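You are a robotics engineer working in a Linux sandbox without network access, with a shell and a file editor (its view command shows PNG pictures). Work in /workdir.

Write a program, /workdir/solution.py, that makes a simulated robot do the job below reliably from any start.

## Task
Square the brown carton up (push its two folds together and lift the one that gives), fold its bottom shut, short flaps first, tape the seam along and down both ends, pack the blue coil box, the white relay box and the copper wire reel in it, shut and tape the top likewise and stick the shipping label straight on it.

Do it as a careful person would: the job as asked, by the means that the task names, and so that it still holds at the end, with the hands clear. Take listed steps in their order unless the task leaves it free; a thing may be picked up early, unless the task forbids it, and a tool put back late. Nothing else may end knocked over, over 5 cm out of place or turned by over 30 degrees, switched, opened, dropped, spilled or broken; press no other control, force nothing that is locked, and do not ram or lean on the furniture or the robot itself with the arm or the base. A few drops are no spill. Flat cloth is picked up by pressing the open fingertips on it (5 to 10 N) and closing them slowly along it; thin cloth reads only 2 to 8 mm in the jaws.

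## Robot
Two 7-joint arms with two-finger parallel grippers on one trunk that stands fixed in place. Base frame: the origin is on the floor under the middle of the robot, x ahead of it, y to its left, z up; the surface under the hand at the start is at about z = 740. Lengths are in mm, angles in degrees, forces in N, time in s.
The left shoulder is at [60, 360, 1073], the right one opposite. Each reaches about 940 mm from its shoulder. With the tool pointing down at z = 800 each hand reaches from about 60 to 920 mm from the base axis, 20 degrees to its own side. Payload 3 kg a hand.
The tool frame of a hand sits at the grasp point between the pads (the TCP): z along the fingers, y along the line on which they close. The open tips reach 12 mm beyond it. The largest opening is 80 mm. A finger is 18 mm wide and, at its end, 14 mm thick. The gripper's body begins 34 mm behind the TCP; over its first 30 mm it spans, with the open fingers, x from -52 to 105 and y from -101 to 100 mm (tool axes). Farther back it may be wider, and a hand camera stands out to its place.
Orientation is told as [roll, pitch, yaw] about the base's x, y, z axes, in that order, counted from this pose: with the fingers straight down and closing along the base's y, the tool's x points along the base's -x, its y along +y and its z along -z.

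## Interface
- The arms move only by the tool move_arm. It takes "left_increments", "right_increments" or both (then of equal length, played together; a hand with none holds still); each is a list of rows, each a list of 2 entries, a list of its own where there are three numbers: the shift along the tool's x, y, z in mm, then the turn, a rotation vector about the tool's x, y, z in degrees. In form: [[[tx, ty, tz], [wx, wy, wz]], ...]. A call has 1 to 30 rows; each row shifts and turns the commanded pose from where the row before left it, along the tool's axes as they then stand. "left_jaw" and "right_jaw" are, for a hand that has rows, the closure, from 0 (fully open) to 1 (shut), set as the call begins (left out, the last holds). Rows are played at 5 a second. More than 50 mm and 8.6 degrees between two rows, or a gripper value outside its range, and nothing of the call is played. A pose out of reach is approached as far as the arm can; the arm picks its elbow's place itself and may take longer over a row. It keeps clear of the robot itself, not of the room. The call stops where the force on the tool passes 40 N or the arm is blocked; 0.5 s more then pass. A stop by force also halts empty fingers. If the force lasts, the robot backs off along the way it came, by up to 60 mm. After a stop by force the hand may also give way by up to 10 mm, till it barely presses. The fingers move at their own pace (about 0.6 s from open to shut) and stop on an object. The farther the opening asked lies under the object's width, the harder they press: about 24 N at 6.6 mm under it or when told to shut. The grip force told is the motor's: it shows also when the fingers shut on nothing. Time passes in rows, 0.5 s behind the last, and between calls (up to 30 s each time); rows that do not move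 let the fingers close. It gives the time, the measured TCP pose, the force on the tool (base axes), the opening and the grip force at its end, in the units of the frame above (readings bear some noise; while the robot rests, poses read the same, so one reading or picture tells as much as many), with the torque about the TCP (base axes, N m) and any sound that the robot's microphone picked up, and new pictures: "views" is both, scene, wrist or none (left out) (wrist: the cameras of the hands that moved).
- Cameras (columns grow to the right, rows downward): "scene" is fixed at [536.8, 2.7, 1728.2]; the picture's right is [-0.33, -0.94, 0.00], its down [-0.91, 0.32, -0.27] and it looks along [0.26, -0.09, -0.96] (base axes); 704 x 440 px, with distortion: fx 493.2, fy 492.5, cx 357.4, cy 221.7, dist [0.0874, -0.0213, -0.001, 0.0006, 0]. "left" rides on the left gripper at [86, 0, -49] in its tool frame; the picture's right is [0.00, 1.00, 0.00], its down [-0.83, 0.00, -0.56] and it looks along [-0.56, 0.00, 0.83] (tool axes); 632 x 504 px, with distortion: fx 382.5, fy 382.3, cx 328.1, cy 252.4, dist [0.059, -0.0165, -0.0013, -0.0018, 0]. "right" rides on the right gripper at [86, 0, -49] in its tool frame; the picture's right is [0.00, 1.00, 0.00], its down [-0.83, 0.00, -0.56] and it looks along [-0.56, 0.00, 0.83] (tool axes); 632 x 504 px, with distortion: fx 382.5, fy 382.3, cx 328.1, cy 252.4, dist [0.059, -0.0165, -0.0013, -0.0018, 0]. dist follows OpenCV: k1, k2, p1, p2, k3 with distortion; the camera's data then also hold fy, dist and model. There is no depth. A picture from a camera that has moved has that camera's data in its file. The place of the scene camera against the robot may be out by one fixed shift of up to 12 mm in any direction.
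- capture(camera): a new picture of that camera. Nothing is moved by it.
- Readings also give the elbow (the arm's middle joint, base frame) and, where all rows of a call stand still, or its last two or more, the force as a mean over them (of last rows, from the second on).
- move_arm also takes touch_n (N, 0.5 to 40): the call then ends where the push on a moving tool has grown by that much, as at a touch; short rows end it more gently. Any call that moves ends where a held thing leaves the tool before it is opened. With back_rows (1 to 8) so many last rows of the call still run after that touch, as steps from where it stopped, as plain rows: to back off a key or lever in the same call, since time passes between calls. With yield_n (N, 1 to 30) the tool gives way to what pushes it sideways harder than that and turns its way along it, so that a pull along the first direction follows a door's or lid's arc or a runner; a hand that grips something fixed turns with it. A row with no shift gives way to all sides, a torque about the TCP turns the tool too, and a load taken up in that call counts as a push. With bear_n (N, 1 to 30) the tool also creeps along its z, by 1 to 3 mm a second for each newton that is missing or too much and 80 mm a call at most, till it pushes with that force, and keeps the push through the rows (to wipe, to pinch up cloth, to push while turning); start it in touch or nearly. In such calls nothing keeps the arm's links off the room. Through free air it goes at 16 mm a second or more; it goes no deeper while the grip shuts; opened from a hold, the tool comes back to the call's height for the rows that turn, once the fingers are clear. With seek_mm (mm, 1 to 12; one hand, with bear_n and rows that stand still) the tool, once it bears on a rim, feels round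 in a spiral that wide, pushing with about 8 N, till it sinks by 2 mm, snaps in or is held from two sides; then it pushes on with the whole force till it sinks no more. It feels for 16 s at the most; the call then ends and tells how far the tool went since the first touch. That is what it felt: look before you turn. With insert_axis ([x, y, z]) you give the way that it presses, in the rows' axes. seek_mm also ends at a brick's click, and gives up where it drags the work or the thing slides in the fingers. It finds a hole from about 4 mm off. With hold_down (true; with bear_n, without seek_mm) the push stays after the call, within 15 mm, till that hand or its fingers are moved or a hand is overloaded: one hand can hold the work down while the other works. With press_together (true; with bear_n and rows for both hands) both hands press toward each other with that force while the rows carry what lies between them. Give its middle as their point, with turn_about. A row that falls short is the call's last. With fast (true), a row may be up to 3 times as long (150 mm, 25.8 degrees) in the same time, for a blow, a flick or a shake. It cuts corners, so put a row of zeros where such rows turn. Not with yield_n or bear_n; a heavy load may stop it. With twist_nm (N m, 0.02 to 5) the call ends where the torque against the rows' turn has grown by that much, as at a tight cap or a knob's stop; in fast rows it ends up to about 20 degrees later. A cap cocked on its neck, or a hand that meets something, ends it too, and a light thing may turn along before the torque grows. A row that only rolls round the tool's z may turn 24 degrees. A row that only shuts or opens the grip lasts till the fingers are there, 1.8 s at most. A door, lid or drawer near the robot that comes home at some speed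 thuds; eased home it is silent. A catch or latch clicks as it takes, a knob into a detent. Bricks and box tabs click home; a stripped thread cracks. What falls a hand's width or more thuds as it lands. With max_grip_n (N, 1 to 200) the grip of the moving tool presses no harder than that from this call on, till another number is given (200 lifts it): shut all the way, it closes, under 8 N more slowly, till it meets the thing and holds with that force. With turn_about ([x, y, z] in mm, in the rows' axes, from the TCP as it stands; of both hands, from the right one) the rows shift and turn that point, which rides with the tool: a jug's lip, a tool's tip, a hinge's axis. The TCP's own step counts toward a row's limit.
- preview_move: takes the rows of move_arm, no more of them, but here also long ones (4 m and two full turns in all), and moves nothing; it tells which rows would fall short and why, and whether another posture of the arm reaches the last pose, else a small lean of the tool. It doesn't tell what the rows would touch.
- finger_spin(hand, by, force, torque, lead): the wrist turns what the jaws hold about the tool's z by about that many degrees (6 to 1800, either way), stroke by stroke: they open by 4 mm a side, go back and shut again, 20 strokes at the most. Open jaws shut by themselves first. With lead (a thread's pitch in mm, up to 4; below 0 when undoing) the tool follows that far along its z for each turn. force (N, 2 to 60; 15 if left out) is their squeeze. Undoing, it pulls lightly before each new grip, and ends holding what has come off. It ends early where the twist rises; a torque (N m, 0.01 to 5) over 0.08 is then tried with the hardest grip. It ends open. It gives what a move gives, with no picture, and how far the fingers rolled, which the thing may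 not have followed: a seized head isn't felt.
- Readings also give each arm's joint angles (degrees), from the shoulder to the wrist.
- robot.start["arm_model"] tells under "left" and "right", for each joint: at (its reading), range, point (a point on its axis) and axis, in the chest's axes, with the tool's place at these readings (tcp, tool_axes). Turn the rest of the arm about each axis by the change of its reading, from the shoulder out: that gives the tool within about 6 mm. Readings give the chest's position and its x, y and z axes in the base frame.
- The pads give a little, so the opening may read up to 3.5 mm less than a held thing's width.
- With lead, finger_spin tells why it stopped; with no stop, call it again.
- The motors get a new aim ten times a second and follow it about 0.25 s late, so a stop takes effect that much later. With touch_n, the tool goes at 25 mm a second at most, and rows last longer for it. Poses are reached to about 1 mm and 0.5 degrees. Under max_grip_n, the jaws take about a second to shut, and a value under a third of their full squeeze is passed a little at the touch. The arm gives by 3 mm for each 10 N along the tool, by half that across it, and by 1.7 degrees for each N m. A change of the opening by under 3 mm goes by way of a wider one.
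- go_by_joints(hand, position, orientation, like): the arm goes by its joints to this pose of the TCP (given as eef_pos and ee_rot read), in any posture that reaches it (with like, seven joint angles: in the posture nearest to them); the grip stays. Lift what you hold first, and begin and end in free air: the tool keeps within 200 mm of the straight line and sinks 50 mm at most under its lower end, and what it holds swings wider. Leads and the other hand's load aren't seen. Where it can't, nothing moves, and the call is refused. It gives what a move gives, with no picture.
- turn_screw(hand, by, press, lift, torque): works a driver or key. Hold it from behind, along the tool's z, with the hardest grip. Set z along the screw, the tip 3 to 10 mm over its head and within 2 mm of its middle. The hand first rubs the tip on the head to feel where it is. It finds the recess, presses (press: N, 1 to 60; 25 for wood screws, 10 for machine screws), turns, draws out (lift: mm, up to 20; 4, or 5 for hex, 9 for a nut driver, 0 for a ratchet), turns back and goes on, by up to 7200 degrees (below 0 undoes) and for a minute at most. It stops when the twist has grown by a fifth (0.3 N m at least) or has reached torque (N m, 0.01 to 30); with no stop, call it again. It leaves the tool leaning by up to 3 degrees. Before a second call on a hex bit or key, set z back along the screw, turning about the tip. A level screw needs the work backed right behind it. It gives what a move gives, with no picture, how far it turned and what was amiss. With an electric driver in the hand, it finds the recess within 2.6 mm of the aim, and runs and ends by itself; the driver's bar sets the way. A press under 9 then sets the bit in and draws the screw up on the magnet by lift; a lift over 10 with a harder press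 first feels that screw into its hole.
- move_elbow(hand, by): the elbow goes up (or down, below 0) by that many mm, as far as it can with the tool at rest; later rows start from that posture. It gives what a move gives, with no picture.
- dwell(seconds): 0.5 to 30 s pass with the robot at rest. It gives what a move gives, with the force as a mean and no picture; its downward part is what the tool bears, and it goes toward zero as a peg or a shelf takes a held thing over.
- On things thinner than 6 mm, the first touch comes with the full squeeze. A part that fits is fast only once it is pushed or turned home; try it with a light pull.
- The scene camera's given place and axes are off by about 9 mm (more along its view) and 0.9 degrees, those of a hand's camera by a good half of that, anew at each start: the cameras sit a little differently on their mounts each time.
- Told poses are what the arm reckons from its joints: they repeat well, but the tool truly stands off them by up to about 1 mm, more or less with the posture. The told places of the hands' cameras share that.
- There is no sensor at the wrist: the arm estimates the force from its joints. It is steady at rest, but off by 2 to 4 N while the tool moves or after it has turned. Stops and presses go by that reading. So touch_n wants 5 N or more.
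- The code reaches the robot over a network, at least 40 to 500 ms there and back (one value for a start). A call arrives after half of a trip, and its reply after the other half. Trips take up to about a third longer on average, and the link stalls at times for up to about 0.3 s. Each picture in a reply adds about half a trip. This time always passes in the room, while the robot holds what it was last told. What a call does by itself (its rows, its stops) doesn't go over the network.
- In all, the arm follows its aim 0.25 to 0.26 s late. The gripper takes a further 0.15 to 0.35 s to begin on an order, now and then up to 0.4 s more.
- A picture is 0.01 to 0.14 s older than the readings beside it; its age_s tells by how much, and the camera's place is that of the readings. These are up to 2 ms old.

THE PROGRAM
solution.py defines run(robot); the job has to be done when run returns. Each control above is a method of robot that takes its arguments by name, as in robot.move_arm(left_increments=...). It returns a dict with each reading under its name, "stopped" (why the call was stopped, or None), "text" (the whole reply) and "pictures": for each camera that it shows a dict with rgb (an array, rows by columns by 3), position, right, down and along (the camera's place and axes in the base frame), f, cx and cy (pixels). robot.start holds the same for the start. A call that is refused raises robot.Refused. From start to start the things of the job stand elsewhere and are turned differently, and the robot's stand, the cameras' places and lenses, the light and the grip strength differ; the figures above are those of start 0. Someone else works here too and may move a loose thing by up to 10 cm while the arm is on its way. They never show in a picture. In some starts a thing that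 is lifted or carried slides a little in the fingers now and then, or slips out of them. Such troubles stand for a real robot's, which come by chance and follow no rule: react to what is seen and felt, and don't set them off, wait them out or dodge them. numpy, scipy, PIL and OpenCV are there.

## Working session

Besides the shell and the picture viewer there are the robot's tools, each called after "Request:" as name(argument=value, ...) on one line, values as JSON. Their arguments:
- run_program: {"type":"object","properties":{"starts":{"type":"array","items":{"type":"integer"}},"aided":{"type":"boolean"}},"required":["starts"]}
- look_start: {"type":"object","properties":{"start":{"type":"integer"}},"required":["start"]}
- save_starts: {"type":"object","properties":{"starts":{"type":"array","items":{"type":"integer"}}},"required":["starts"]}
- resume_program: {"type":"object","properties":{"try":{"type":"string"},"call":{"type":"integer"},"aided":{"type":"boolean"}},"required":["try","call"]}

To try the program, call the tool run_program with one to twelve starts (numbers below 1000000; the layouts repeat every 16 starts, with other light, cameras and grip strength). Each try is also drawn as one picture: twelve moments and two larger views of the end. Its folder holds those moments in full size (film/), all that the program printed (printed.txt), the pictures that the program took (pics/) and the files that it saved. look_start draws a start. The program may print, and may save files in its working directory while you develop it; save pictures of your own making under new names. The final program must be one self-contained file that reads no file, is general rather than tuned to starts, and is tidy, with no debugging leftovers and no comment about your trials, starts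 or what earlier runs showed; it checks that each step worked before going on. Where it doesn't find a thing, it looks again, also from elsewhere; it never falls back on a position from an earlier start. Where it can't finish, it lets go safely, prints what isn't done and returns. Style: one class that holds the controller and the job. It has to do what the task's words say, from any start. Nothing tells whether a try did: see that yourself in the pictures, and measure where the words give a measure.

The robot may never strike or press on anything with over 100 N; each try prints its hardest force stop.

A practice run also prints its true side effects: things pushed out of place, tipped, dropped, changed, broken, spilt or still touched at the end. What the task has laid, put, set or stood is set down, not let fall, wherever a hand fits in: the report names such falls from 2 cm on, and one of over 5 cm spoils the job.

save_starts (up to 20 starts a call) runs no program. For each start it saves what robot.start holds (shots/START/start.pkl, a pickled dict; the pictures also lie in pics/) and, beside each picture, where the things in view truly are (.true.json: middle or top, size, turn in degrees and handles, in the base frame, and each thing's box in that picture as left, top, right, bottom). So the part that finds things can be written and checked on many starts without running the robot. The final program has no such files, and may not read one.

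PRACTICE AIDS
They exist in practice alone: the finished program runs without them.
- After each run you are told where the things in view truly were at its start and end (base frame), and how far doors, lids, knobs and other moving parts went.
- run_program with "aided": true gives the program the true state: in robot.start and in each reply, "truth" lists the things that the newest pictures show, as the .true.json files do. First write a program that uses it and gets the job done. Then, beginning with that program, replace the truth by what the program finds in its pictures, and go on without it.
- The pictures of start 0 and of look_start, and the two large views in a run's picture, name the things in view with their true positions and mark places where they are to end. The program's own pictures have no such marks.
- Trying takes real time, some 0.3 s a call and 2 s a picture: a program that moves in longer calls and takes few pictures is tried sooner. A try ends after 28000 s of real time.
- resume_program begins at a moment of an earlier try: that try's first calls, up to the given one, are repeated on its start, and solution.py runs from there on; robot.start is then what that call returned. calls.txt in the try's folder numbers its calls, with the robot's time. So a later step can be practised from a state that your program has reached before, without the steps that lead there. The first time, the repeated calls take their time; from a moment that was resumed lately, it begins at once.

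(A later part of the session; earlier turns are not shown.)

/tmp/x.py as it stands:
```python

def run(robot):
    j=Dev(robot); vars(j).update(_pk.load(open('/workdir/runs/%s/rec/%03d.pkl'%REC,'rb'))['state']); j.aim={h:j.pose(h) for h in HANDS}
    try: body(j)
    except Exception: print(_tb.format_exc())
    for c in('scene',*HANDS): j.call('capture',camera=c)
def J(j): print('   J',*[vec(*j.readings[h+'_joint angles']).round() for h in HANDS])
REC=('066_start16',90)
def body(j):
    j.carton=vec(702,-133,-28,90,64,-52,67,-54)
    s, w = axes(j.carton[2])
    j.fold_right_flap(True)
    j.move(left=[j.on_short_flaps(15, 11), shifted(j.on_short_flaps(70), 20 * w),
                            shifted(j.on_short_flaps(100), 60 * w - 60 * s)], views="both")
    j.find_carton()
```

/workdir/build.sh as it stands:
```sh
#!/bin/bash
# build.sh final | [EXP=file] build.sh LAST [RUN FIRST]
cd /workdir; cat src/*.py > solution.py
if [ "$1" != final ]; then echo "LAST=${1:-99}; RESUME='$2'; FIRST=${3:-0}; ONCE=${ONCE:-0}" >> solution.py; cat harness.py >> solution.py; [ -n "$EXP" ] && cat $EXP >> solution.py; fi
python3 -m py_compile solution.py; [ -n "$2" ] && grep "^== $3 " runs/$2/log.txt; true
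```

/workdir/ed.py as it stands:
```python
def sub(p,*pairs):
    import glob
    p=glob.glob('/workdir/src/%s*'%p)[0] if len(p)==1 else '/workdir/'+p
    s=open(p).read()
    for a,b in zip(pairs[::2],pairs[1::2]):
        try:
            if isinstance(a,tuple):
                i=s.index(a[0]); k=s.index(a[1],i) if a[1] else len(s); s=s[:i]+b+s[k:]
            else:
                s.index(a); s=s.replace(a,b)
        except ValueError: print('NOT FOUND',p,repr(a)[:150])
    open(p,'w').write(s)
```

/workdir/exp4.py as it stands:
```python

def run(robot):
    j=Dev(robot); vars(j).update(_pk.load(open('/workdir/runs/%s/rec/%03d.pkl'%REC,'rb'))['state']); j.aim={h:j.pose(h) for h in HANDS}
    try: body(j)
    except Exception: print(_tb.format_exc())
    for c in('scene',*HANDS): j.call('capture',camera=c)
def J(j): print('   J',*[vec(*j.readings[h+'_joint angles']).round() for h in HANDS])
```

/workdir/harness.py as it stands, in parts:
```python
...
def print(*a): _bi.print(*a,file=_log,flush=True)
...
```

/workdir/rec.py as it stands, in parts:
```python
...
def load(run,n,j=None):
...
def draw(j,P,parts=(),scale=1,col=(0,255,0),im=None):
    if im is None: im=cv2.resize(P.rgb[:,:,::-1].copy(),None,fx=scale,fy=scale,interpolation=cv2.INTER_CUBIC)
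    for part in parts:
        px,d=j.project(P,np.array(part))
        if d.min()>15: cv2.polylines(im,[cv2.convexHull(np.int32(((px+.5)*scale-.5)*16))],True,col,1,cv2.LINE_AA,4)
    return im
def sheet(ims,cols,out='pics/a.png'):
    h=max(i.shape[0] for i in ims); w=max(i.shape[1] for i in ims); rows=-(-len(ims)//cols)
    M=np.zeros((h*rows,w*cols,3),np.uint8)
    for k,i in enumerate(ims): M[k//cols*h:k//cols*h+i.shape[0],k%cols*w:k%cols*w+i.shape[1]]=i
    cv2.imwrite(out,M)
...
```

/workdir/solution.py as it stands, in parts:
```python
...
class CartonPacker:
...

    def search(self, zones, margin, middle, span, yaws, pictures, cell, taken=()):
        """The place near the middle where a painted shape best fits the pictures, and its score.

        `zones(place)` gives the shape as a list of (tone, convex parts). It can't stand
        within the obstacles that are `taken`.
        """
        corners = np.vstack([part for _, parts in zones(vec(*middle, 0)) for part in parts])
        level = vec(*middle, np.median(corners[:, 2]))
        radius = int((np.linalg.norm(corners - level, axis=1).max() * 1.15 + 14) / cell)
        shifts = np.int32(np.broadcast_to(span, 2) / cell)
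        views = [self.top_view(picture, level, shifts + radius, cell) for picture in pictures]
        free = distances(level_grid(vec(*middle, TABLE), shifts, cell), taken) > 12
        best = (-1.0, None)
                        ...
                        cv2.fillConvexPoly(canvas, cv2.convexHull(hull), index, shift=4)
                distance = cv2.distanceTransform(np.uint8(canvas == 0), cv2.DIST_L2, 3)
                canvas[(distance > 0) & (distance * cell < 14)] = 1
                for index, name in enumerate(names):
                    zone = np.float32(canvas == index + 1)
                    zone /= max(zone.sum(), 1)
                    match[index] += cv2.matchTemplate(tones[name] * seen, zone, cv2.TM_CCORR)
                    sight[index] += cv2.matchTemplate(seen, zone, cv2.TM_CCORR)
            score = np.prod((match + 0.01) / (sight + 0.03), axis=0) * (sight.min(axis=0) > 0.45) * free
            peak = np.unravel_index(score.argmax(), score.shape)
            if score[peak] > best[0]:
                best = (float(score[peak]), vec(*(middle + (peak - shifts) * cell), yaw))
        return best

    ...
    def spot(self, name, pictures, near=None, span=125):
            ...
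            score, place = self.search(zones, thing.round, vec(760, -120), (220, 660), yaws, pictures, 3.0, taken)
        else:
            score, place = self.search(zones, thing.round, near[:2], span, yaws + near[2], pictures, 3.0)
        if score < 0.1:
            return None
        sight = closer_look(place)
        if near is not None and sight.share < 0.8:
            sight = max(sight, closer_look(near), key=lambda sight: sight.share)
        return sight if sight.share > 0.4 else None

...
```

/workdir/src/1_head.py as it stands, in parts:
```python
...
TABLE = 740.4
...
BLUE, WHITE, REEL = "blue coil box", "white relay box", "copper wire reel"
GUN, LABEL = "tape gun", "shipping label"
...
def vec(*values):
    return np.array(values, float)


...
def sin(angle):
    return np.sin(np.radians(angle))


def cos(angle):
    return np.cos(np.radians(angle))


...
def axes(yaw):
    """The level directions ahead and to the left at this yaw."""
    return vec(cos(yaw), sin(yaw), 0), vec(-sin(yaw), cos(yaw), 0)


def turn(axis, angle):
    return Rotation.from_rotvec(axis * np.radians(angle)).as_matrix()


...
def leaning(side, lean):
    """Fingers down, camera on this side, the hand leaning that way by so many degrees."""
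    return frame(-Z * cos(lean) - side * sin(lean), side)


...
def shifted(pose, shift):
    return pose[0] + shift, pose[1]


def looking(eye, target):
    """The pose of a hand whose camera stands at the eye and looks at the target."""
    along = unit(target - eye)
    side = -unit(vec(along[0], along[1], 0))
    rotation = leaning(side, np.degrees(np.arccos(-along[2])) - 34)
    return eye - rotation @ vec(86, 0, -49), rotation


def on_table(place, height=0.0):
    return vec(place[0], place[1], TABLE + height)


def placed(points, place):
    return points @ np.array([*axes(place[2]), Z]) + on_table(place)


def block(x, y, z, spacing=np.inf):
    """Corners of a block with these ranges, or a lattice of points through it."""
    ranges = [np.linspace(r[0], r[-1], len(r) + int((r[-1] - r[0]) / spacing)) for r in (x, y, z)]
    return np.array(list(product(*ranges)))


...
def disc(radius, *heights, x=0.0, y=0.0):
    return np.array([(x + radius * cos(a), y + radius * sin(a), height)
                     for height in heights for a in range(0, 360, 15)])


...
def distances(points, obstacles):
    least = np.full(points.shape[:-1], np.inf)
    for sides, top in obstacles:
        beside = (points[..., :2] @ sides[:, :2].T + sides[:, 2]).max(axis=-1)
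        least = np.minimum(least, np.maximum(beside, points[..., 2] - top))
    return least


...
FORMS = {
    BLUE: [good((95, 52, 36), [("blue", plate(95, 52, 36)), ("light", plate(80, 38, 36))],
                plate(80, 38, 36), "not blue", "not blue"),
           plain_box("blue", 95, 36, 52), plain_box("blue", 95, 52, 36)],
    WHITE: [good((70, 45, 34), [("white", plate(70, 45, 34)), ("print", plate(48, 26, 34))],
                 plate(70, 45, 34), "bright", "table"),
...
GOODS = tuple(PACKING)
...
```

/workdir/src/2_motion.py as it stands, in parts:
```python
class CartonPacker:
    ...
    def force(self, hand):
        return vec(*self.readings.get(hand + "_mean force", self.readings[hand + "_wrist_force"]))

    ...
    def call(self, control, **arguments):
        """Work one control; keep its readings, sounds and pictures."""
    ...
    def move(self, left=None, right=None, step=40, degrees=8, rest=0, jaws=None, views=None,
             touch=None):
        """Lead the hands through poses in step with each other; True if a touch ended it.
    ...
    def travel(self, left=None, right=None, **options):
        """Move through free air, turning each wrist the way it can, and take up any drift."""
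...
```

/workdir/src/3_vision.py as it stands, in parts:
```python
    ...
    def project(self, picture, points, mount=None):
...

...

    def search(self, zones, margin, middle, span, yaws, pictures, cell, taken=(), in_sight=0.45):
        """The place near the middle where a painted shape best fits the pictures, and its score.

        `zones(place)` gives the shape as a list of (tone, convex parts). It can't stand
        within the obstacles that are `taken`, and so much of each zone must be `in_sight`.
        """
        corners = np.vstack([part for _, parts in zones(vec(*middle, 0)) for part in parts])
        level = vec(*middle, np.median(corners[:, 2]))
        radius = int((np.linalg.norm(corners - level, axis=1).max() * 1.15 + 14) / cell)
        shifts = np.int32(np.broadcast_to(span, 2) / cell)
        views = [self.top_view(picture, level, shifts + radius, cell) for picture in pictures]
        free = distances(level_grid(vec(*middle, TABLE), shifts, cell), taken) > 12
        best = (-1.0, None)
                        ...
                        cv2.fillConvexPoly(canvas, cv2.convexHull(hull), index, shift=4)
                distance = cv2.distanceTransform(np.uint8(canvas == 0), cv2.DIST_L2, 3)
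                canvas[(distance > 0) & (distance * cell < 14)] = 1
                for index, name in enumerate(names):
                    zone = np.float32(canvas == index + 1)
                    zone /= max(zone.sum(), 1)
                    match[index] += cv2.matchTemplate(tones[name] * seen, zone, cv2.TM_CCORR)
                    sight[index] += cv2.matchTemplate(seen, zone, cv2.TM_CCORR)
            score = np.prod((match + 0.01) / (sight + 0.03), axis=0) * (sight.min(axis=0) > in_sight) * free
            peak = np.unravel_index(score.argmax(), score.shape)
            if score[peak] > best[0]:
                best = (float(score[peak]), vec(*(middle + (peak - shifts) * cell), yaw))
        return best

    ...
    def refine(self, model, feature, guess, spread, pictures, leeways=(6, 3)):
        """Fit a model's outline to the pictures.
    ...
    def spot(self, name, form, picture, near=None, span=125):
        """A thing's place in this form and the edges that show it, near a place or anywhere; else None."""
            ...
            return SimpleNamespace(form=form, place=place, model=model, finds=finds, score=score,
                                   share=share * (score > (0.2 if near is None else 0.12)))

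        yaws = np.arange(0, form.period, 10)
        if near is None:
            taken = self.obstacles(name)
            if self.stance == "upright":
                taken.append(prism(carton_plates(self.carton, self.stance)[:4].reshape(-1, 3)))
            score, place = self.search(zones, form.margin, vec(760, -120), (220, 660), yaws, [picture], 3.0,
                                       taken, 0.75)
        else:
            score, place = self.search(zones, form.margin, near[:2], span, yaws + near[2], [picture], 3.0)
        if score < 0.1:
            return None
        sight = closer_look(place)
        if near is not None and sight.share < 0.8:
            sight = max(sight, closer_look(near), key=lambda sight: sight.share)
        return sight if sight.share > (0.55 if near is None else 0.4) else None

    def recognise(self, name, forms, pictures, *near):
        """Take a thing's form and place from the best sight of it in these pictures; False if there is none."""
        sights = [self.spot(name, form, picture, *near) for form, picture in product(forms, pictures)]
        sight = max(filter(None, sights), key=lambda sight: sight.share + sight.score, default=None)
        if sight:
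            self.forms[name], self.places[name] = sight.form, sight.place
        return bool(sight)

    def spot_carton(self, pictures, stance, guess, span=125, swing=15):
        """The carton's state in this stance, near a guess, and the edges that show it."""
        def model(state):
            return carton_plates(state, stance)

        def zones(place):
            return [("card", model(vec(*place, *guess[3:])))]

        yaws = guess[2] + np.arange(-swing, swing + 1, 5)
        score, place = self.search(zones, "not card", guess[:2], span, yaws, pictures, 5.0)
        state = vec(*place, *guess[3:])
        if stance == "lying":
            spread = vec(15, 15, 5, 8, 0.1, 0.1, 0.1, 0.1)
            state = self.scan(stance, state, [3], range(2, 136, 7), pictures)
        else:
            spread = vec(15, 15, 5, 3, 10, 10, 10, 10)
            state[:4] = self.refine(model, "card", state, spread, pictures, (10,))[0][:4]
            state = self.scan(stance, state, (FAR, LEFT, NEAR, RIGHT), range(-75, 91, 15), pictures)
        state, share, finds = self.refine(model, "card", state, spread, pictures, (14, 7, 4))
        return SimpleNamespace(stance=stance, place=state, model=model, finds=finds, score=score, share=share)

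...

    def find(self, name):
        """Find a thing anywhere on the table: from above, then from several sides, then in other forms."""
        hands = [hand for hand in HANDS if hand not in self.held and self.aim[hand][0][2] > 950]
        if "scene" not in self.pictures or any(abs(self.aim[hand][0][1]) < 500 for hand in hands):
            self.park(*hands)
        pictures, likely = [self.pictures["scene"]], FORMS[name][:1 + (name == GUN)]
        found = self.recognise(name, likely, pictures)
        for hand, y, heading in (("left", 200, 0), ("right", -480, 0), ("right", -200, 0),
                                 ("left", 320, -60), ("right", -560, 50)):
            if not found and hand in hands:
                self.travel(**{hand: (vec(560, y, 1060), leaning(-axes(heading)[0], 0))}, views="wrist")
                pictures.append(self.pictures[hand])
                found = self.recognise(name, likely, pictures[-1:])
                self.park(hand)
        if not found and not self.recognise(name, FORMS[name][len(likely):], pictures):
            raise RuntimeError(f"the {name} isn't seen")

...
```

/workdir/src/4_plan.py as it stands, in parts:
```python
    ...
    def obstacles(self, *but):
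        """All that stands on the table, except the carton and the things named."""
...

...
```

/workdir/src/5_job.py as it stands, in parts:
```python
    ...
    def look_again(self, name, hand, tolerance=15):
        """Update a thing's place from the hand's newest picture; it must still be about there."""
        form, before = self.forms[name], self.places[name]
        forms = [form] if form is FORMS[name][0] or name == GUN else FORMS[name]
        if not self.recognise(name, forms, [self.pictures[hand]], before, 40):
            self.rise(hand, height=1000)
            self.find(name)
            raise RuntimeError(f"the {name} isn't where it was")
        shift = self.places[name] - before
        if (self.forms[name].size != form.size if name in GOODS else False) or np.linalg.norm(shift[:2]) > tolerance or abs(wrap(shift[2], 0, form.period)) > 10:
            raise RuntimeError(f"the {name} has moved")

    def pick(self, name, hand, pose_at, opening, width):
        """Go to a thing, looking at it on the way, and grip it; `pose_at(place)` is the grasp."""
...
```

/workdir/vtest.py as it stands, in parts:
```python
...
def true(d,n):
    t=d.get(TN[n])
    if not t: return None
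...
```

View /workdir/pics/a.png

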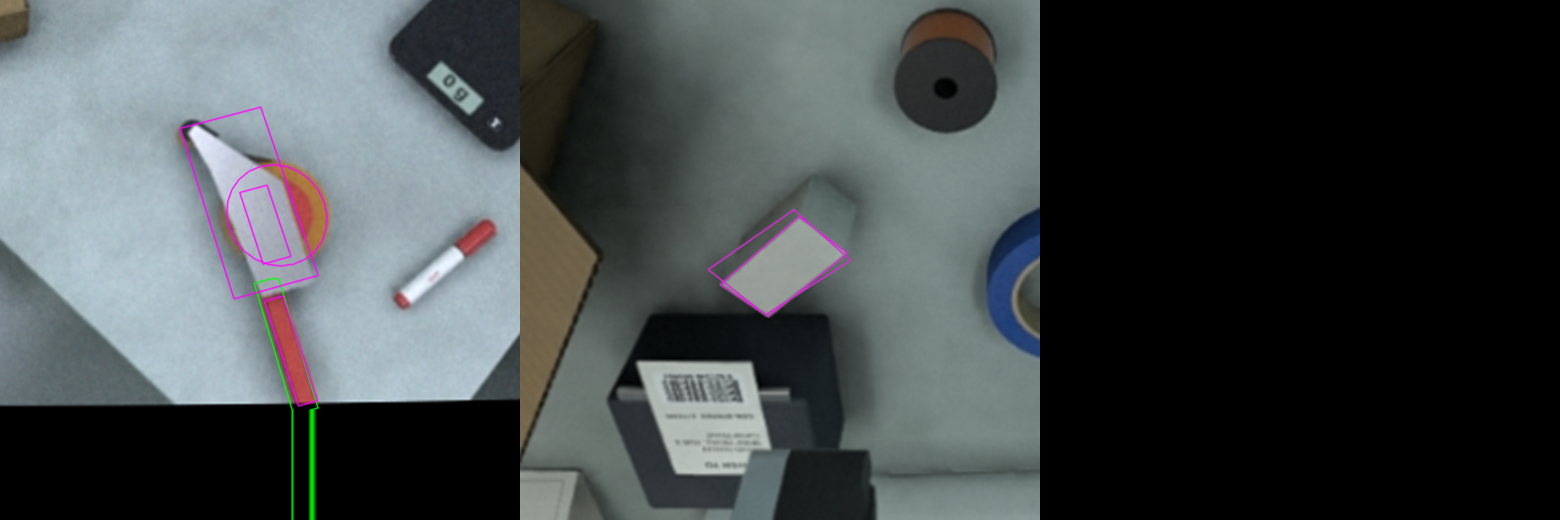

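```bash
cd /workdir; cat > t2.py <<'E'
from rec import *
ims=[]
f=FORMS[GUN][1]
for run,n in (('066_start30',132),('066_start30',135),('066_start33',117),('066_start33',120),('066_start39',245),('066_start39',248)):
    j=load(run,n); P=list(j.pictures.values())[0]; im=None
    t=time.time(); sc,pl=j.search(lambda place:[(tone,[placed(a,place)]) for tone,a in f.zones],f.margin,vec(760,-120),(220,660),np.arange(0,360,10),[P],3.0); t=time.time()-t
    r=j.spot(GUN,f,P,pl,20); print(run,n,'%.2f'%sc,pl,'%.1fs'%t,r and (r.place,'%.2f %.2f'%(r.score,r.share)),distances(on_table(pl)[None],j.obstacles(GUN)))
    if r: pl=r.place
    im=draw(j,P,[placed(a,pl) for a in f.parts],2,im=im); im=draw(j,P,[placed(a,pl) for _,a in f.zones],2,(255,0,255),im=im); c=j.project(P,on_table(pl,30)[None]+axes(pl[2])[0]*130)[0][0]*2
    ims.append(cv2.getRectSubPix(im,(520,520),tuple(map(float,c))))
sheet(ims,3)
E
./py t2.py
```

```text
066_start30 132 0.80 [ 559. -564.   20.] 1.5s None [277.]
066_start30 135 0.55 [ 565. -552.   20.] 1.3s (array([ 562.7, -577.2,   25.6]), '0.83 0.57') [271.]
066_start33 117 0.69 [ 865. -219.  300.] 1.3s (array([ 868.4, -219.5,  -60.3]), '0.76 0.55') [148.9]
066_start33 120 0.47 [ 934. -261.  190.] 1.3s None [115.3]
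066_start39 245 0.69 [ 649. -705.   60.] 1.3s (array([ 645.7, -710.2,   57.5]), '0.85 0.62') [154.1]
066_start39 248 0.61 [ 637. -684.   50.] 1.3s None [175.3]
```

View /workdir/pics/a.png

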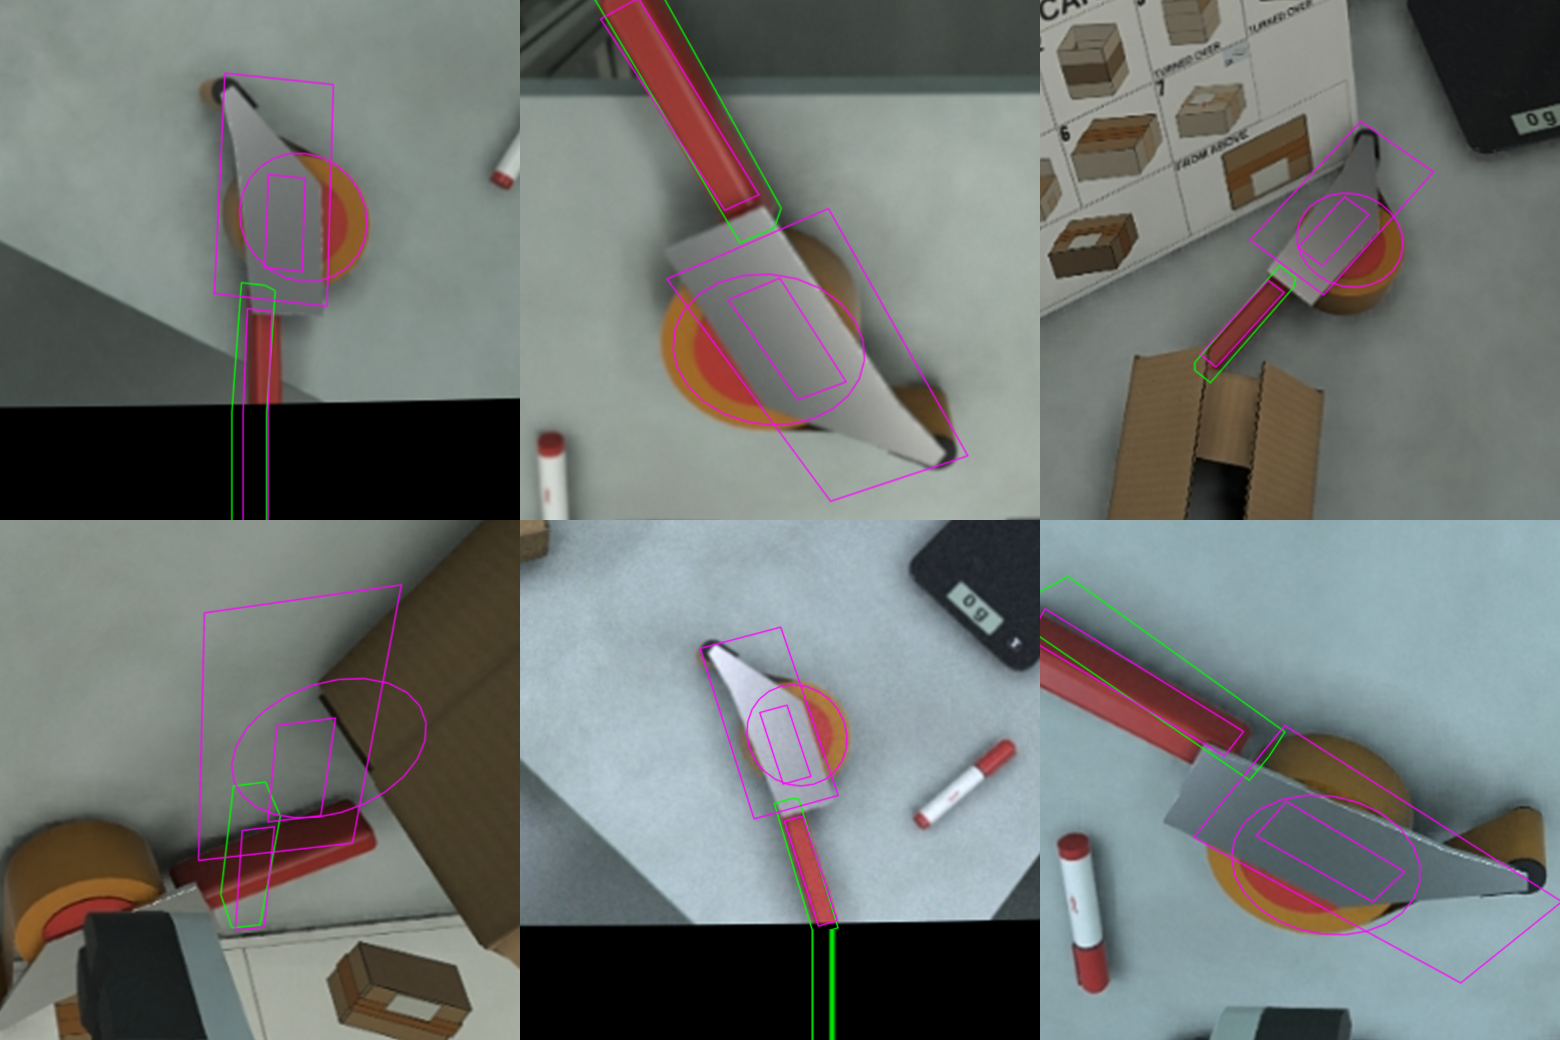

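```bash
cd /workdir; cat > t2.py <<'E'
from rec import *
for run,ns,g in (('066_start30',(132,135,137,141),(648,-536,25)),('066_start33',(117,120,122,126),(916,-302,-60)),('066_start39',(245,248,250,254),(697,-630,57))):
    js=[load(run,n) for n in ns]; j=js[0]; Ps=[list(x.pictures.values())[0] for x in js]
    model=lambda s:[placed(block((-116,-2),(-10,10),(-13,13))@turn(Y,s[4])+s[3]*Z,s)]
    s,sh,fi=j.refine(model,'red',vec(*g,25,5),vec(20,20,6,10,6),Ps,(12,8,4,2)); print(run,s,sh,[P.camera for P,_ in fi])
    m2=lambda t:[placed(disc(53,-24,24,x=t[0],y=t[1])@turn(Y,s[4])+(t[2])*Z,s)]
    print(j.refine(m2,'card',vec(74,-26.5,s[3]),vec(10,10,10),Ps,(12,8,4,2))[:2])
    if run=='066_start39':
        sheet([draw(j,P,model(s),1) for P in Ps[:3]],3)
E
./py t2.py
```

```text
066_start30 [ 649.  -536.4   25.1   24.9    4.9] 0.7938931297709924 ['scene', 'right', 'right', 'right']
(array([ 70.9, -29. ,  25.9]), np.float64(0.5446009389671361))
066_start33 [ 913.6 -301.1  -61.5   24.     3.5] 0.6837606837606838 ['scene', 'right', 'right', 'right']
(array([ 72. , -28.9,  23.2]), np.float64(0.7641509433962265))
066_start39 [ 700.4 -626.3   56.8   24.1    2.9] 0.8582089552238806 ['scene', 'right', 'right']
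(array([ 70.5, -24.8,  29. ]), np.float64(0.5860215053763441))
```

```bash
cd /workdir; cat > /tmp/e.py <<'E'
from ed import sub
sub('1', ('        SimpleNamespace(  # face down','    LABEL: ['), '''        SimpleNamespace(  # face down
        size=(40, 22.5, 36), period=360, margin="not red", feature="red", presses=(-10, -50, -95),
        zones=[("card", disc(52, 56, x=72, y=-26.5)), ("any", block((-5, 185), (-45, 45), (60,))),
               ("not card", block((10, 100), (-25, 5), (58,))), ("red", block((-110, -8), (-10, 10), (32,)))],
        parts=[block((-116, -2), (-10, 10), (-13, 13)) @ turn(Y, 5) + 24 * Z],
        solids=[disc(54, 0, 64, x=74, y=-26.5), block((-116, 0), (-11, 11), (0, 38)),
                block((-4, 30), (-42, 11), (0, 56)), block((110, 192), (-10, 50), (0, 72))])],
''')
E
./py /tmp/e.py
cat > t2.py <<'E'
from rec import *
for run,ns in (('066_start30',(132,135,137,141)),('066_start33',(117,120,122,126)),('066_start39',(245,248,250,254))):
  for n in ns:
    j=load(run,n); P=list(j.pictures.values())[0]
    print(run,n,P.camera,*[r and (r.place,'%.2f %.2f'%(r.score,r.share)) for r in [j.spot(GUN,f,P) for f in FORMS[GUN]]])
E
./py t2.py
cat > t3.py <<'E'
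from rec import *
from multiprocessing import Pool
import os
def one(run):
    out=[]
    try: st=pickle.load(open('runs/%s/cp1.pkl'%run,'rb'))
    except Exception: return out
    j=load(run,1); P=j.pictures['scene']; true=dict(st['places']); j.places={}
    if REEL in j.truth and np.linalg.norm(true[REEL][:2]-j.truth[REEL]['centre'][:2])>20: true[REEL]=vec(*j.truth[REEL]['centre'][:2],0)
    for name in (LABEL,GUN,*GOODS):
        r=j.spot(name,FORMS[name][0],P); ok=r and np.linalg.norm(r.place[:2]-true[name][:2])<45
        out.append((run,name,0,'true' if ok else 'miss' if not r else 'WRONG',r and r.score,r and r.share,None))
        if name==GUN:
            q=j.spot(name,FORMS[name][1],P)
            if q: out.append((run,name,1,'cross',q.score,q.share,q.place))
        seen=P.seen.copy()
        for so in FORMS[name][0].solids:
            h=cv2.convexHull(np.int32(j.project(P,placed(so,r.place if ok else true[name]))[0])); cv2.fillConvexPoly(P.seen,h,0); cv2.polylines(P.seen,[h],True,0,20)
        for k,f in enumerate(FORMS[name]):
            if k: j.places=dict(true); j.clutter=st['clutter']
            q=j.spot(name,f,P)
            if q: out.append((run,name,k,'false',q.score,q.share,q.place))
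        j.clutter=[]; j.places={n:true[n] for n in (LABEL,GUN,*GOODS)[:(LABEL,GUN,*GOODS).index(name)+1]}
        P.seen=seen
    return out
runs=sorted(r for r in os.listdir('runs') if r[:3] in('059','060','066'))
R=sum(Pool(os.cpu_count()).map(one,runs),[])
for name in FORMS:
    T=[r for r in R if r[1]==name and r[3]=='true']; print(name,len(T),'score min %.2f med %.2f'%(min(r[4] for r in T),np.median([r[4] for r in T])),'share min %.2f med %.2f'%(min(r[5] for r in T),np.median([r[5] for r in T])),'miss',[r[0][4:] for r in R if r[1]==name and r[3]=='miss'])
for r in R:
    if r[3] not in('true','miss'): print(*r[:4],'%.2f %.2f'%r[4:6],r[6])
E
nproc; time ./py t3.py
```

```text
066_start30 132 scene None None
066_start30 135 right None None
066_start30 137 right None None
066_start30 141 right None (array([ 652.6, -534.8,   25. ]), '0.35 0.74')
066_start33 117 scene None (array([ 915.7, -303.3,  -60.7]), '0.73 0.67')
066_start33 120 right None None
066_start33 122 right None None
066_start33 126 right None None
066_start39 245 scene None (array([ 696.4, -632.5,   56.9]), '0.84 0.81')
066_start39 248 right None None
066_start39 250 right None None
066_start39 254 right None (array([ 700.9, -625.5,   57.7]), '0.84 0.89')
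2
blue coil box 36 score min 0.54 med 0.75 share min 0.76 med 0.80 miss []
white relay box 36 score min 0.43 med 0.63 share min 0.76 med 0.80 miss []
copper wire reel 35 score min 0.77 med 0.84 share min 0.83 med 0.83 miss []
tape gun 36 score min 0.67 med 0.80 share min 0.80 med 0.90 miss []
shipping label 36 score min 0.85 med 0.88 share min 0.71 med 0.85 miss []
059_start10 copper wire reel 0 false 0.48 0.59 [ 988.3 -655.3   -0. ]
059_start3 copper wire reel 0 false 0.49 0.59 [ 985.7 -736.8   -0. ]
059_start4 white relay box 2 false 0.70 0.64 [985.1 167.3 -82.8]
059_start4 copper wire reel 0 false 0.56 0.55 [909.6 110.7   0. ]
060_start17 copper wire reel 0 false 0.56 0.55 [909.  217.2   0. ]
060_start19 copper wire reel 0 false 0.52 0.55 [ 982.3 -736.5   -0. ]
060_start48 copper wire reel 0 false 0.50 0.59 [ 988.3 -617.2   -0. ]
066_start31 copper wire reel 0 WRONG 0.70 0.74 None
066_start31 copper wire reel 0 false 0.70 0.74 [ 992.8 -563.6    0. ]
066_start34 copper wire reel 0 false 0.59 0.66 [831.8 -31.5   0. ]
066_start35 copper wire reel 0 false 0.56 0.55 [951.6 128.4   0. ]
066_start36 copper wire reel 0 false 0.57 0.55 [933.6 111.4   0. ]
066_start39 copper wire reel 0 false 0.57 0.55 [943.1 204.8   0. ]
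real	2m25.070s
user	4m19.187s
sys	0m3.046s
```

```bash
cd /workdir; cat > /tmp/e.py <<'E'
from ed import sub
sub('3',
'''            score, place = self.search(zones, form.margin, vec(760, -120), (220, 660), yaws, [picture], 3.0,
                                       taken, 0.75)
''','''            ahead = picture.eye + picture.axes[2] * (TABLE - picture.eye[2]) / picture.axes[2, 2]
            score, place = self.search(zones, form.margin, vec(750, ahead[1]), (200, 690), yaws, [picture], 3.0, taken)
''',
'return sight if sight.share > (0.55 if near is None else 0.4) else None','return sight if sight.share > 0.4 else None',
'yaws, pictures, cell, taken=(), in_sight=0.45):','yaws, pictures, cell, taken=()):',
'''        within the obstacles that are `taken`, and so much of each zone must be `in_sight`.''','''        within the obstacles that are `taken`.''',
'(sight.min(axis=0) > in_sight)','(sight.min(axis=0) > 0.45)',
('    def recognise','    def spot_carton'),'''    def recognise(self, name, forms, pictures, least, *near):
        """Take a thing's form and place from the best sight of it, if so much of its outline fits."""
        sights = [self.spot(name, form, picture, *near) for form, picture in product(forms, pictures)]
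        sights = [sight for sight in sights if sight and sight.share > least]
        if sights:
            sight = max(sights, key=lambda sight: sight.share + sight.score)
            self.forms[name], self.places[name] = sight.form, sight.place
        return bool(sights)

''',
'def find(self, name):','def find(self, name, least=0.5):',
'self.recognise(name, likely, pictures)','self.recognise(name, likely, pictures, 0.75)',
'self.recognise(name, likely, pictures[-1:])','self.recognise(name, likely, pictures[-1:], 0.75)',
'self.recognise(name, FORMS[name][len(likely):], pictures)','self.recognise(name, FORMS[name], pictures, least)')
sub('5','[self.pictures[hand]], before, 40)','[self.pictures[hand]], 0.4, before, 40)')
E
./py /tmp/e.py; ./py t2.py
```

```text
066_start30 132 scene None (array([ 641.3, -539.3,   24.6]), '0.87 0.68')
066_start30 135 right None (array([ 648.4, -536.8,   25.4]), '0.83 0.74')
066_start30 137 right None None
066_start30 141 right None (array([ 641. , -540.4,   24.9]), '0.47 0.68')
066_start33 117 scene None (array([ 915.7, -303.4,  -60.7]), '0.73 0.67')
066_start33 120 right None None
066_start33 122 right None None
066_start33 126 right None None
066_start39 245 scene None (array([ 696.6, -632.9,   56.6]), '0.84 0.81')
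066_start39 248 right None None
066_start39 250 right None None
066_start39 254 right None (array([ 700.9, -625.5,   57.7]), '0.84 0.89')
```

```bash
cd /workdir; cat exp4.py > /tmp/x.py; cat >> /tmp/x.py <<'E'
REC=('066_start39',245)
def T(j):
    for t in j.fresh:
        if 'gun' in t['name']: print('   T',t['centre'],t['yaw'],t['tilt'],t.get('handles'),t['foot_top_z'])
    print('   F',j.force('right').round(1),j.readings['right_wrist_torque'],j.readings['right_gripper_force'])
def body(j):
    j.pictures={}; j.find(GUN)
    def grasp(place): return on_table(place,17)-95*axes(place[2])[0], leaning(-axes(place[2])[0],0)
    j.pick(GUN,'right',grasp,50,22.5)
    p,R=j.aim['right']; d=axes(j.places[GUN][2])[0]; nose=p+285*d
    j.travel(left=looking(vec(520,-150,1000),vec(740,-560,860)))
    for a in (15,30,45,60,75):
        j.move(right=[(nose+285*(Z*sin(b)-d*cos(b)),R) for b in (a-7,a)],step=15,rest=2,views='both' ,left=j.aim['left']); T(j)
    j.move(right=shifted(j.aim['right'],50*Z),step=15,rest=3,views='both',left=j.aim['left']); T(j)
    for g in (12,6):
        j.call('move_arm',right_increments=[[[0,0,0],[0,0,0]]]*8,max_grip_n=g,right_jaw=1.0)
        j.move(right=j.aim['right'],rest=2,views='both',left=j.aim['left']); T(j)
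E
EXP=/tmp/x.py ./build.sh 10
```

```text
(no output)
```

Request:
resume_program(try="066_start39", call=245, aided=true)

```text
start 39: the program ran to its end; ended at 675 s after 4 calls; force stops 6, the hardest at 47 N; side effects: none; picture: runs/070_start39/film.png
truly, at the start (base frame, mm): brown carton middle [755.0, -190.0, 742.0], turned -91.0 degrees; blue coil box middle [750.0, 56.0, 758.0], turned 56.0 degrees; brown carton inside top [711.0, -189.0, 818.0], turned -91.0 degrees; white relay box middle [638.0, 22.0, 757.0], turned 57.0 degrees; copper wire reel middle [737.0, 239.0, 760.0], turned -55.0 degrees; shipping label middle [843.0, 135.0, 815.0], turned -90.0 degrees; masking tape middle [790.0, 355.0, 752.0], turned -90.0 degrees; label feeder middle [876.0, 135.0, 777.0], turned -90.0 degrees; brown carton front bottom flap middle [667.0, -188.0, 742.0], turned to 0.0 degrees (shut 90.0, open 0.0); brown carton left bottom flap middle [671.0, -153.0, 748.0], turned to 0.0 degrees (shut 90.0, open 0.0); brown carton back bottom flap middle [665.0, -338.0, 751.0], turned to 0.0 degrees (shut 90.0, open 0.0); brown carton right bottom flap middle [668.0, -373.0, 744.0], turned to -0.0 degrees (shut 90.0, open 0.0); brown carton left wall middle [756.0, -155.0, 748.0], turned to 2.0 degrees (shut 90.0, open 0.0); brown carton back wall middle [753.0, -340.0, 751.0], turned to 178.0 degrees (shut 90.0, open 0.0)
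truly, at the end (base frame, mm): brown carton middle [604.0, -144.0, 895.0], turned 78.0 degrees; blue coil box middle [677.0, 249.0, 758.0], turned 59.0 degrees; white relay box middle [688.0, -87.0, 913.0], turned 60.0 degrees; copper wire reel middle [748.0, 241.0, 760.0], turned -46.0 degrees; shipping label middle [843.0, 135.0, 815.0], turned -90.0 degrees
truly, parts that move: brown carton front bottom flap turns from 90 (shut) to 0 (open) degrees: 0 at the start, -105.7 to 90.3 on the way, 42.4 at the end; brown carton left bottom flap turns from 90 (shut) to 0 (open) degrees: 0 at the start, 0 to 126.8 on the way, 86.2 at the end; brown carton back bottom flap turns from 90 (shut) to 0 (open) degrees: 0 at the start, -106.6 to 90.3 on the way, 41.9 at the end; brown carton right bottom flap turns from 90 (shut) to 0 (open) degrees: -0 at the start, -0 to 116.3 on the way, 86.2 at the end; brown carton left wall turns from 90 (shut) to 0 (open) degrees: 2 at the start, 2 to 134.6 on the way, 89.9 at the end; brown carton back wall turns from 90 (shut) to 0 (open) degrees: 178 at the start, 45.4 to 178 on the way, 90.1 at the end; brown carton back top flap turns from 90 (shut) to 0 (open) degrees: 0 at the start, -1.4 to 6.7 on the way, 1.3 at the end; brown carton front top flap turns from 90 (shut) to 0 (open) degrees: 0 at the start, -0.6 to 13.8 on the way, 2 at the end
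```

```bash
cd /workdir; sed -i "s/REC=('066_start39',245)/REC=('066_start30',132)/; s/j.pictures={}; j.find(GUN)/j.pictures={}; j.find(GUN); print(j.places[GUN])/" /tmp/x.py; EXP=/tmp/x.py ./build.sh 10; cat runs/070_start39/log.txt | cut -c1-200 | head
```

```text
246 674.5 body>find>park l[ 372  540 1031] e2.0 F[ 4  1 -1] w43.9 r[ 768 -329 1405] e586.2 F[ 5 -3  6] w40.0 LIM1=-163  PIC
Traceback (most recent call last):
  File "solution.py", line 1974, in run
    try: body(j)
         ~~~~^^^
  File "solution.py", line 1984, in body
    j.pictures={}; j.find(GUN)
                   ~~~~~~^^^^^
  File "solution.py", line 935, in find
    self.park(*hands)
```

Request:
resume_program(try="066_start30", call=132, aided=true)

```text
start 30: the program ran to its end; ended at 396 s after 14 calls; force stops 2, the hardest at 45 N; side effects: sp gun is still touched; picture: runs/071_start30/film.png
truly, at the start (base frame, mm): brown carton middle [723.0, -142.0, 742.0], turned -83.0 degrees; blue coil box middle [715.0, 79.0, 758.0], turned -171.0 degrees; brown carton inside top [679.0, -148.0, 818.0], turned -83.0 degrees; white relay box middle [692.0, 269.0, 757.0], turned -22.0 degrees; copper wire reel middle [904.0, 272.0, 760.0], turned 87.0 degrees; shipping label middle [886.0, 103.0, 815.0], turned -99.0 degrees; brown carton front bottom flap middle [635.0, -154.0, 742.0], turned to 0.0 degrees (shut 90.0, open 0.0); brown carton left bottom flap middle [635.0, -118.0, 748.0], turned to 0.0 degrees (shut 90.0, open 0.0); brown carton back bottom flap middle [654.0, -302.0, 751.0], turned to 0.0 degrees (shut 90.0, open 0.0); brown carton left wall middle [719.0, -107.0, 748.0], turned to 2.0 degrees (shut 90.0, open 0.0); brown carton back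 wall middle [742.0, -291.0, 751.0], turned to 178.0 degrees (shut 90.0, open 0.0); brown carton left top flap middle [803.0, -97.0, 748.0], turned to 0.0 degrees (shut 90.0, open 0.0); brown carton front top flap middle [811.0, -131.0, 742.0], turned to 0.0 degrees (shut 90.0, open 0.0); brown carton back top flap middle [830.0, -280.0, 751.0], turned to 0.0 degrees (shut 90.0, open 0.0); masking tape middle [840.0, 405.0, 752.0], turned -90.0 degrees
truly, at the end (base frame, mm): brown carton middle [649.0, -217.0, 866.0], turned -18.0 degrees; blue coil box middle [676.0, 374.0, 758.0], turned -180.0 degrees; brown carton inside top [672.0, -144.0, 911.0], turned -18.0 degrees; white relay box middle [692.0, 269.0, 757.0], turned -22.0 degrees; copper wire reel middle [904.0, 272.0, 760.0], turned 87.0 degrees; shipping label middle [886.0, 103.0, 815.0], turned -99.0 degrees; brown carton front bottom flap middle [657.0, -190.0, 943.0], turned to 46.9 degrees (shut 90.0, open 0.0); brown carton left bottom flap middle [605.0, -124.0, 914.0], turned to 88.6 degrees (shut 90.0, open 0.0); red tape gun middle [940.0, -563.0, 996.0], turned -48.0 degrees; brown carton left wall middle [569.0, -110.0, 866.0], turned to 87.4 degrees (shut 90.0, open 0.0); brown carton back bottom flap middle [693.0, -98.0, 944.0], turned to 45.5 degrees (shut 90.0, open 0.0); brown carton right bottom flap middle [746.0, -166.0, 914.0], turned to 88.6 degrees (shut 90.0, open 0.0); brown carton front top flap middle [649.0, -216.0, 778.0], turned to 1.4 degrees (shut 90.0, open 0.0); brown carton back wall middle [702.0, -72.0, 866.0], turned to 92.6 degrees (shut 90.0, open 0.0); brown carton right wall middle [782.0, -179.0, 866.0], turned to 87.4 degrees (shut 90.0, open 0.0); marker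 pen middle [900.0, -700.0, 749.0], turned -10.0 degrees
truly, parts that move: brown carton front bottom flap turns from 90 (shut) to 0 (open) degrees: 0 at the start, -106.2 to 90.8 on the way, 46.9 at the end; brown carton left bottom flap turns from 90 (shut) to 0 (open) degrees: 0 at the start, 0 to 116.2 on the way, 88.6 at the end; brown carton back bottom flap turns from 90 (shut) to 0 (open) degrees: 0 at the start, -104.3 to 90.1 on the way, 45.5 at the end; brown carton left wall turns from 90 (shut) to 0 (open) degrees: 2 at the start, 2 to 135 on the way, 87.4 at the end; brown carton back wall turns from 90 (shut) to 0 (open) degrees: 178 at the start, 45 to 178 on the way, 92.6 at the end; brown carton left top flap turns from 90 (shut) to 0 (open) degrees: 0 at the start, 0 to 0 on the way, 0 at the end; brown carton front top flap turns from 90 (shut) to 0 (open) degrees: 0 at the start, -2.7 to 2.1 on the way, 1.4 at the end; brown carton back top flap turns from 90 (shut) to 0 (open) degrees: 0 at the start, -1.2 to 3.5 on the way, -1.1 at the end
```

```bash
cd /workdir; cat runs/071_start30/log.txt | cut -c1-200 | head -40; ./py rec.py 071_start30 4 0.55 133:s 134:r 136:r 138:sl 140:l 142:l 143:l
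```

```text
133 363.4 body>find>park l[ 370  540 1030] e0.2 F[0 2 2] w45.4 r[ 370 -541 1031] e1.4 F[ 0  0 -1] w40.0  PIC
      spot tape gun 0 scene [ 790.7 -420.7  -47. ] sc0.78 sh0.90 err None 
      spot tape gun 1 scene [ 700.6 -321.2  131.7] sc0.48 sh0.58 err None 
[ 790.7 -420.7  -47. ]
134 370.9 body>pick r[ 725 -351  872] e1.3 F[-2  1  0] w49.9  PIC
      spot tape gun 0 right [ 790.7 -422.   -47.3] sc0.82 sh0.83 err [-0.2 -0.3 -0.3] 
135 373.0 body>pick r[ 726 -352  802] e0.8 F[-3  1  0] w49.9  
136 375.5 body>pick r[ 726 -353  757] e1.0 F[ 0 -2  0] w49.9  
137 377.6 body>pick>grip r[ 725 -353  757] e1.3 F[ 0 -1  0] w21.9  
138 382.6 body l[ 567 -236 1014] e2.5 F[1 2 0] w45.4  
139 384.9 body l[ 567 -235 1014] e0.6 F[1 2 2] w45.4 r[ 732 -360  830] e1.5 F[-1 -2 -6] w21.9 T-0.07 el1257  PIC
      !inhand tape gun [-131.1   17.    19.3] [-40.2   0.1  -2.9]
   T [833.0, -444.0, 810.0] -47.0 14 [[759.0, -389.0, 833.0]] [744.0, 877.0]
   F [-1.3 -2.2 -5.5] [0.34, 0.43, 0.07] 23.5
140 387.5 body l[ 567 -236 1014] e0.6 F[2 2 2] w45.4 r[ 751 -380  899] e1.2 F[-1  0 -4] w21.9 T-0.01 el1275  PIC
      !inhand tape gun [-131.3   16.9   19.2] [-40.   -0.6  -2.8]
   T [853.0, -465.0, 880.0] -47.0 14 [[778.0, -410.0, 902.0]] [814.0, 945.0]
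   F [-1.  -0.2 -3.8] [0.37, 0.49, 0.01] 23.4
141 390.8 body l[ 567 -235 1014] e0.7 F[2 3 2] w45.4 r[ 783 -413  958] e0.6 F[ 0  0 -5] w21.9 T-0.17 el1266  PIC
      !inhand tape gun [-130.7   16.4   19.4] [-40.1  -0.4  -3.6]
   T [884.0, -498.0, 939.0] -47.0 14 [[810.0, -443.0, 962.0]] [873.0, 1005.0]
   F [ 0.   0.2 -4.6] [0.28, 0.64, 0.17] 23.1
142 393.4 body l[ 567 -236 1014] e0.6 F[1 3 1] w45.4 r[ 822 -456 1003] e1.1 F[ 0 -1 -4] w21.9 T0.04 el1222  PIC
      !inhand tape gun [-131.1   16.7   19.4] [-40.5  -0.1  -2.6]
   T [924.0, -541.0, 984.0] -47.0 14 [[850.0, -486.0, 1006.0]] [918.0, 1049.0]
   F [ 0.1 -1.1 -3.6] [0.37, 0.63, -0.04] 22.6
143 395.3 body l[ 567 -235 1014] e0.6 F[2 2 1] w45.4 r[ 840 -478 1017] e44.8 F[ 0  0 -3] w21.9 T-0.10 el1158  PIC
      !inhand tape gun [-130.7   16.6   20.4] [-40.   -0.8  -3. ]
Traceback (most recent call last):
  File "solution.py", line 1974, in run
    try: body(j)
         ~~~~^^^
  File "solution.py", line 1990, in body
    j.move(right=[(nose+285*(Z*sin(b)-d*cos(b)),R) for b in (a-7,a)],step=15,rest=2,views='both' ,left=j.aim['left']); T(j)
    ~~~~~~^^^^^^^^^^^^^^^^^^^^^^^^^^^^^^^^^^^^^^^^^^^^^^^^^^^^^^^^^^^^^^^^^^^^^^^^^^^^^^^^^^^^^^^^^^^^^^^^^^^^^^^^^^^
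  File "solution.py", line 1897, in move
    try: return super().move(left,right,**k)
                ~~~~~~~~~~~~^^^^^^^^^^^^^^^^
  File "solution.py", line 513, in move
    raise RuntimeError(trouble)Traceback (most recent call last):
  File "/workdir/rec.py", line 33, in <module>
    n,_,cams=a.partition(':'); d=raw(run,int(n))
                                 ~~~^^^^^^^^^^^^
  File "/workdir/rec.py", line 6, in raw
    d=pickle.load(open('/workdir/runs/%s/rec/%03d.pkl'%(run,n),'rb'))
                  ~~~~^^^^^^^^^^^^^^^^^^^^^^^^^^^^^^^^^^^^^^^^^^^^^^
FileNotFoundError: [Errno 2] No such file or directory: '/workdir/runs/071_start30/rec/136.pkl'
```

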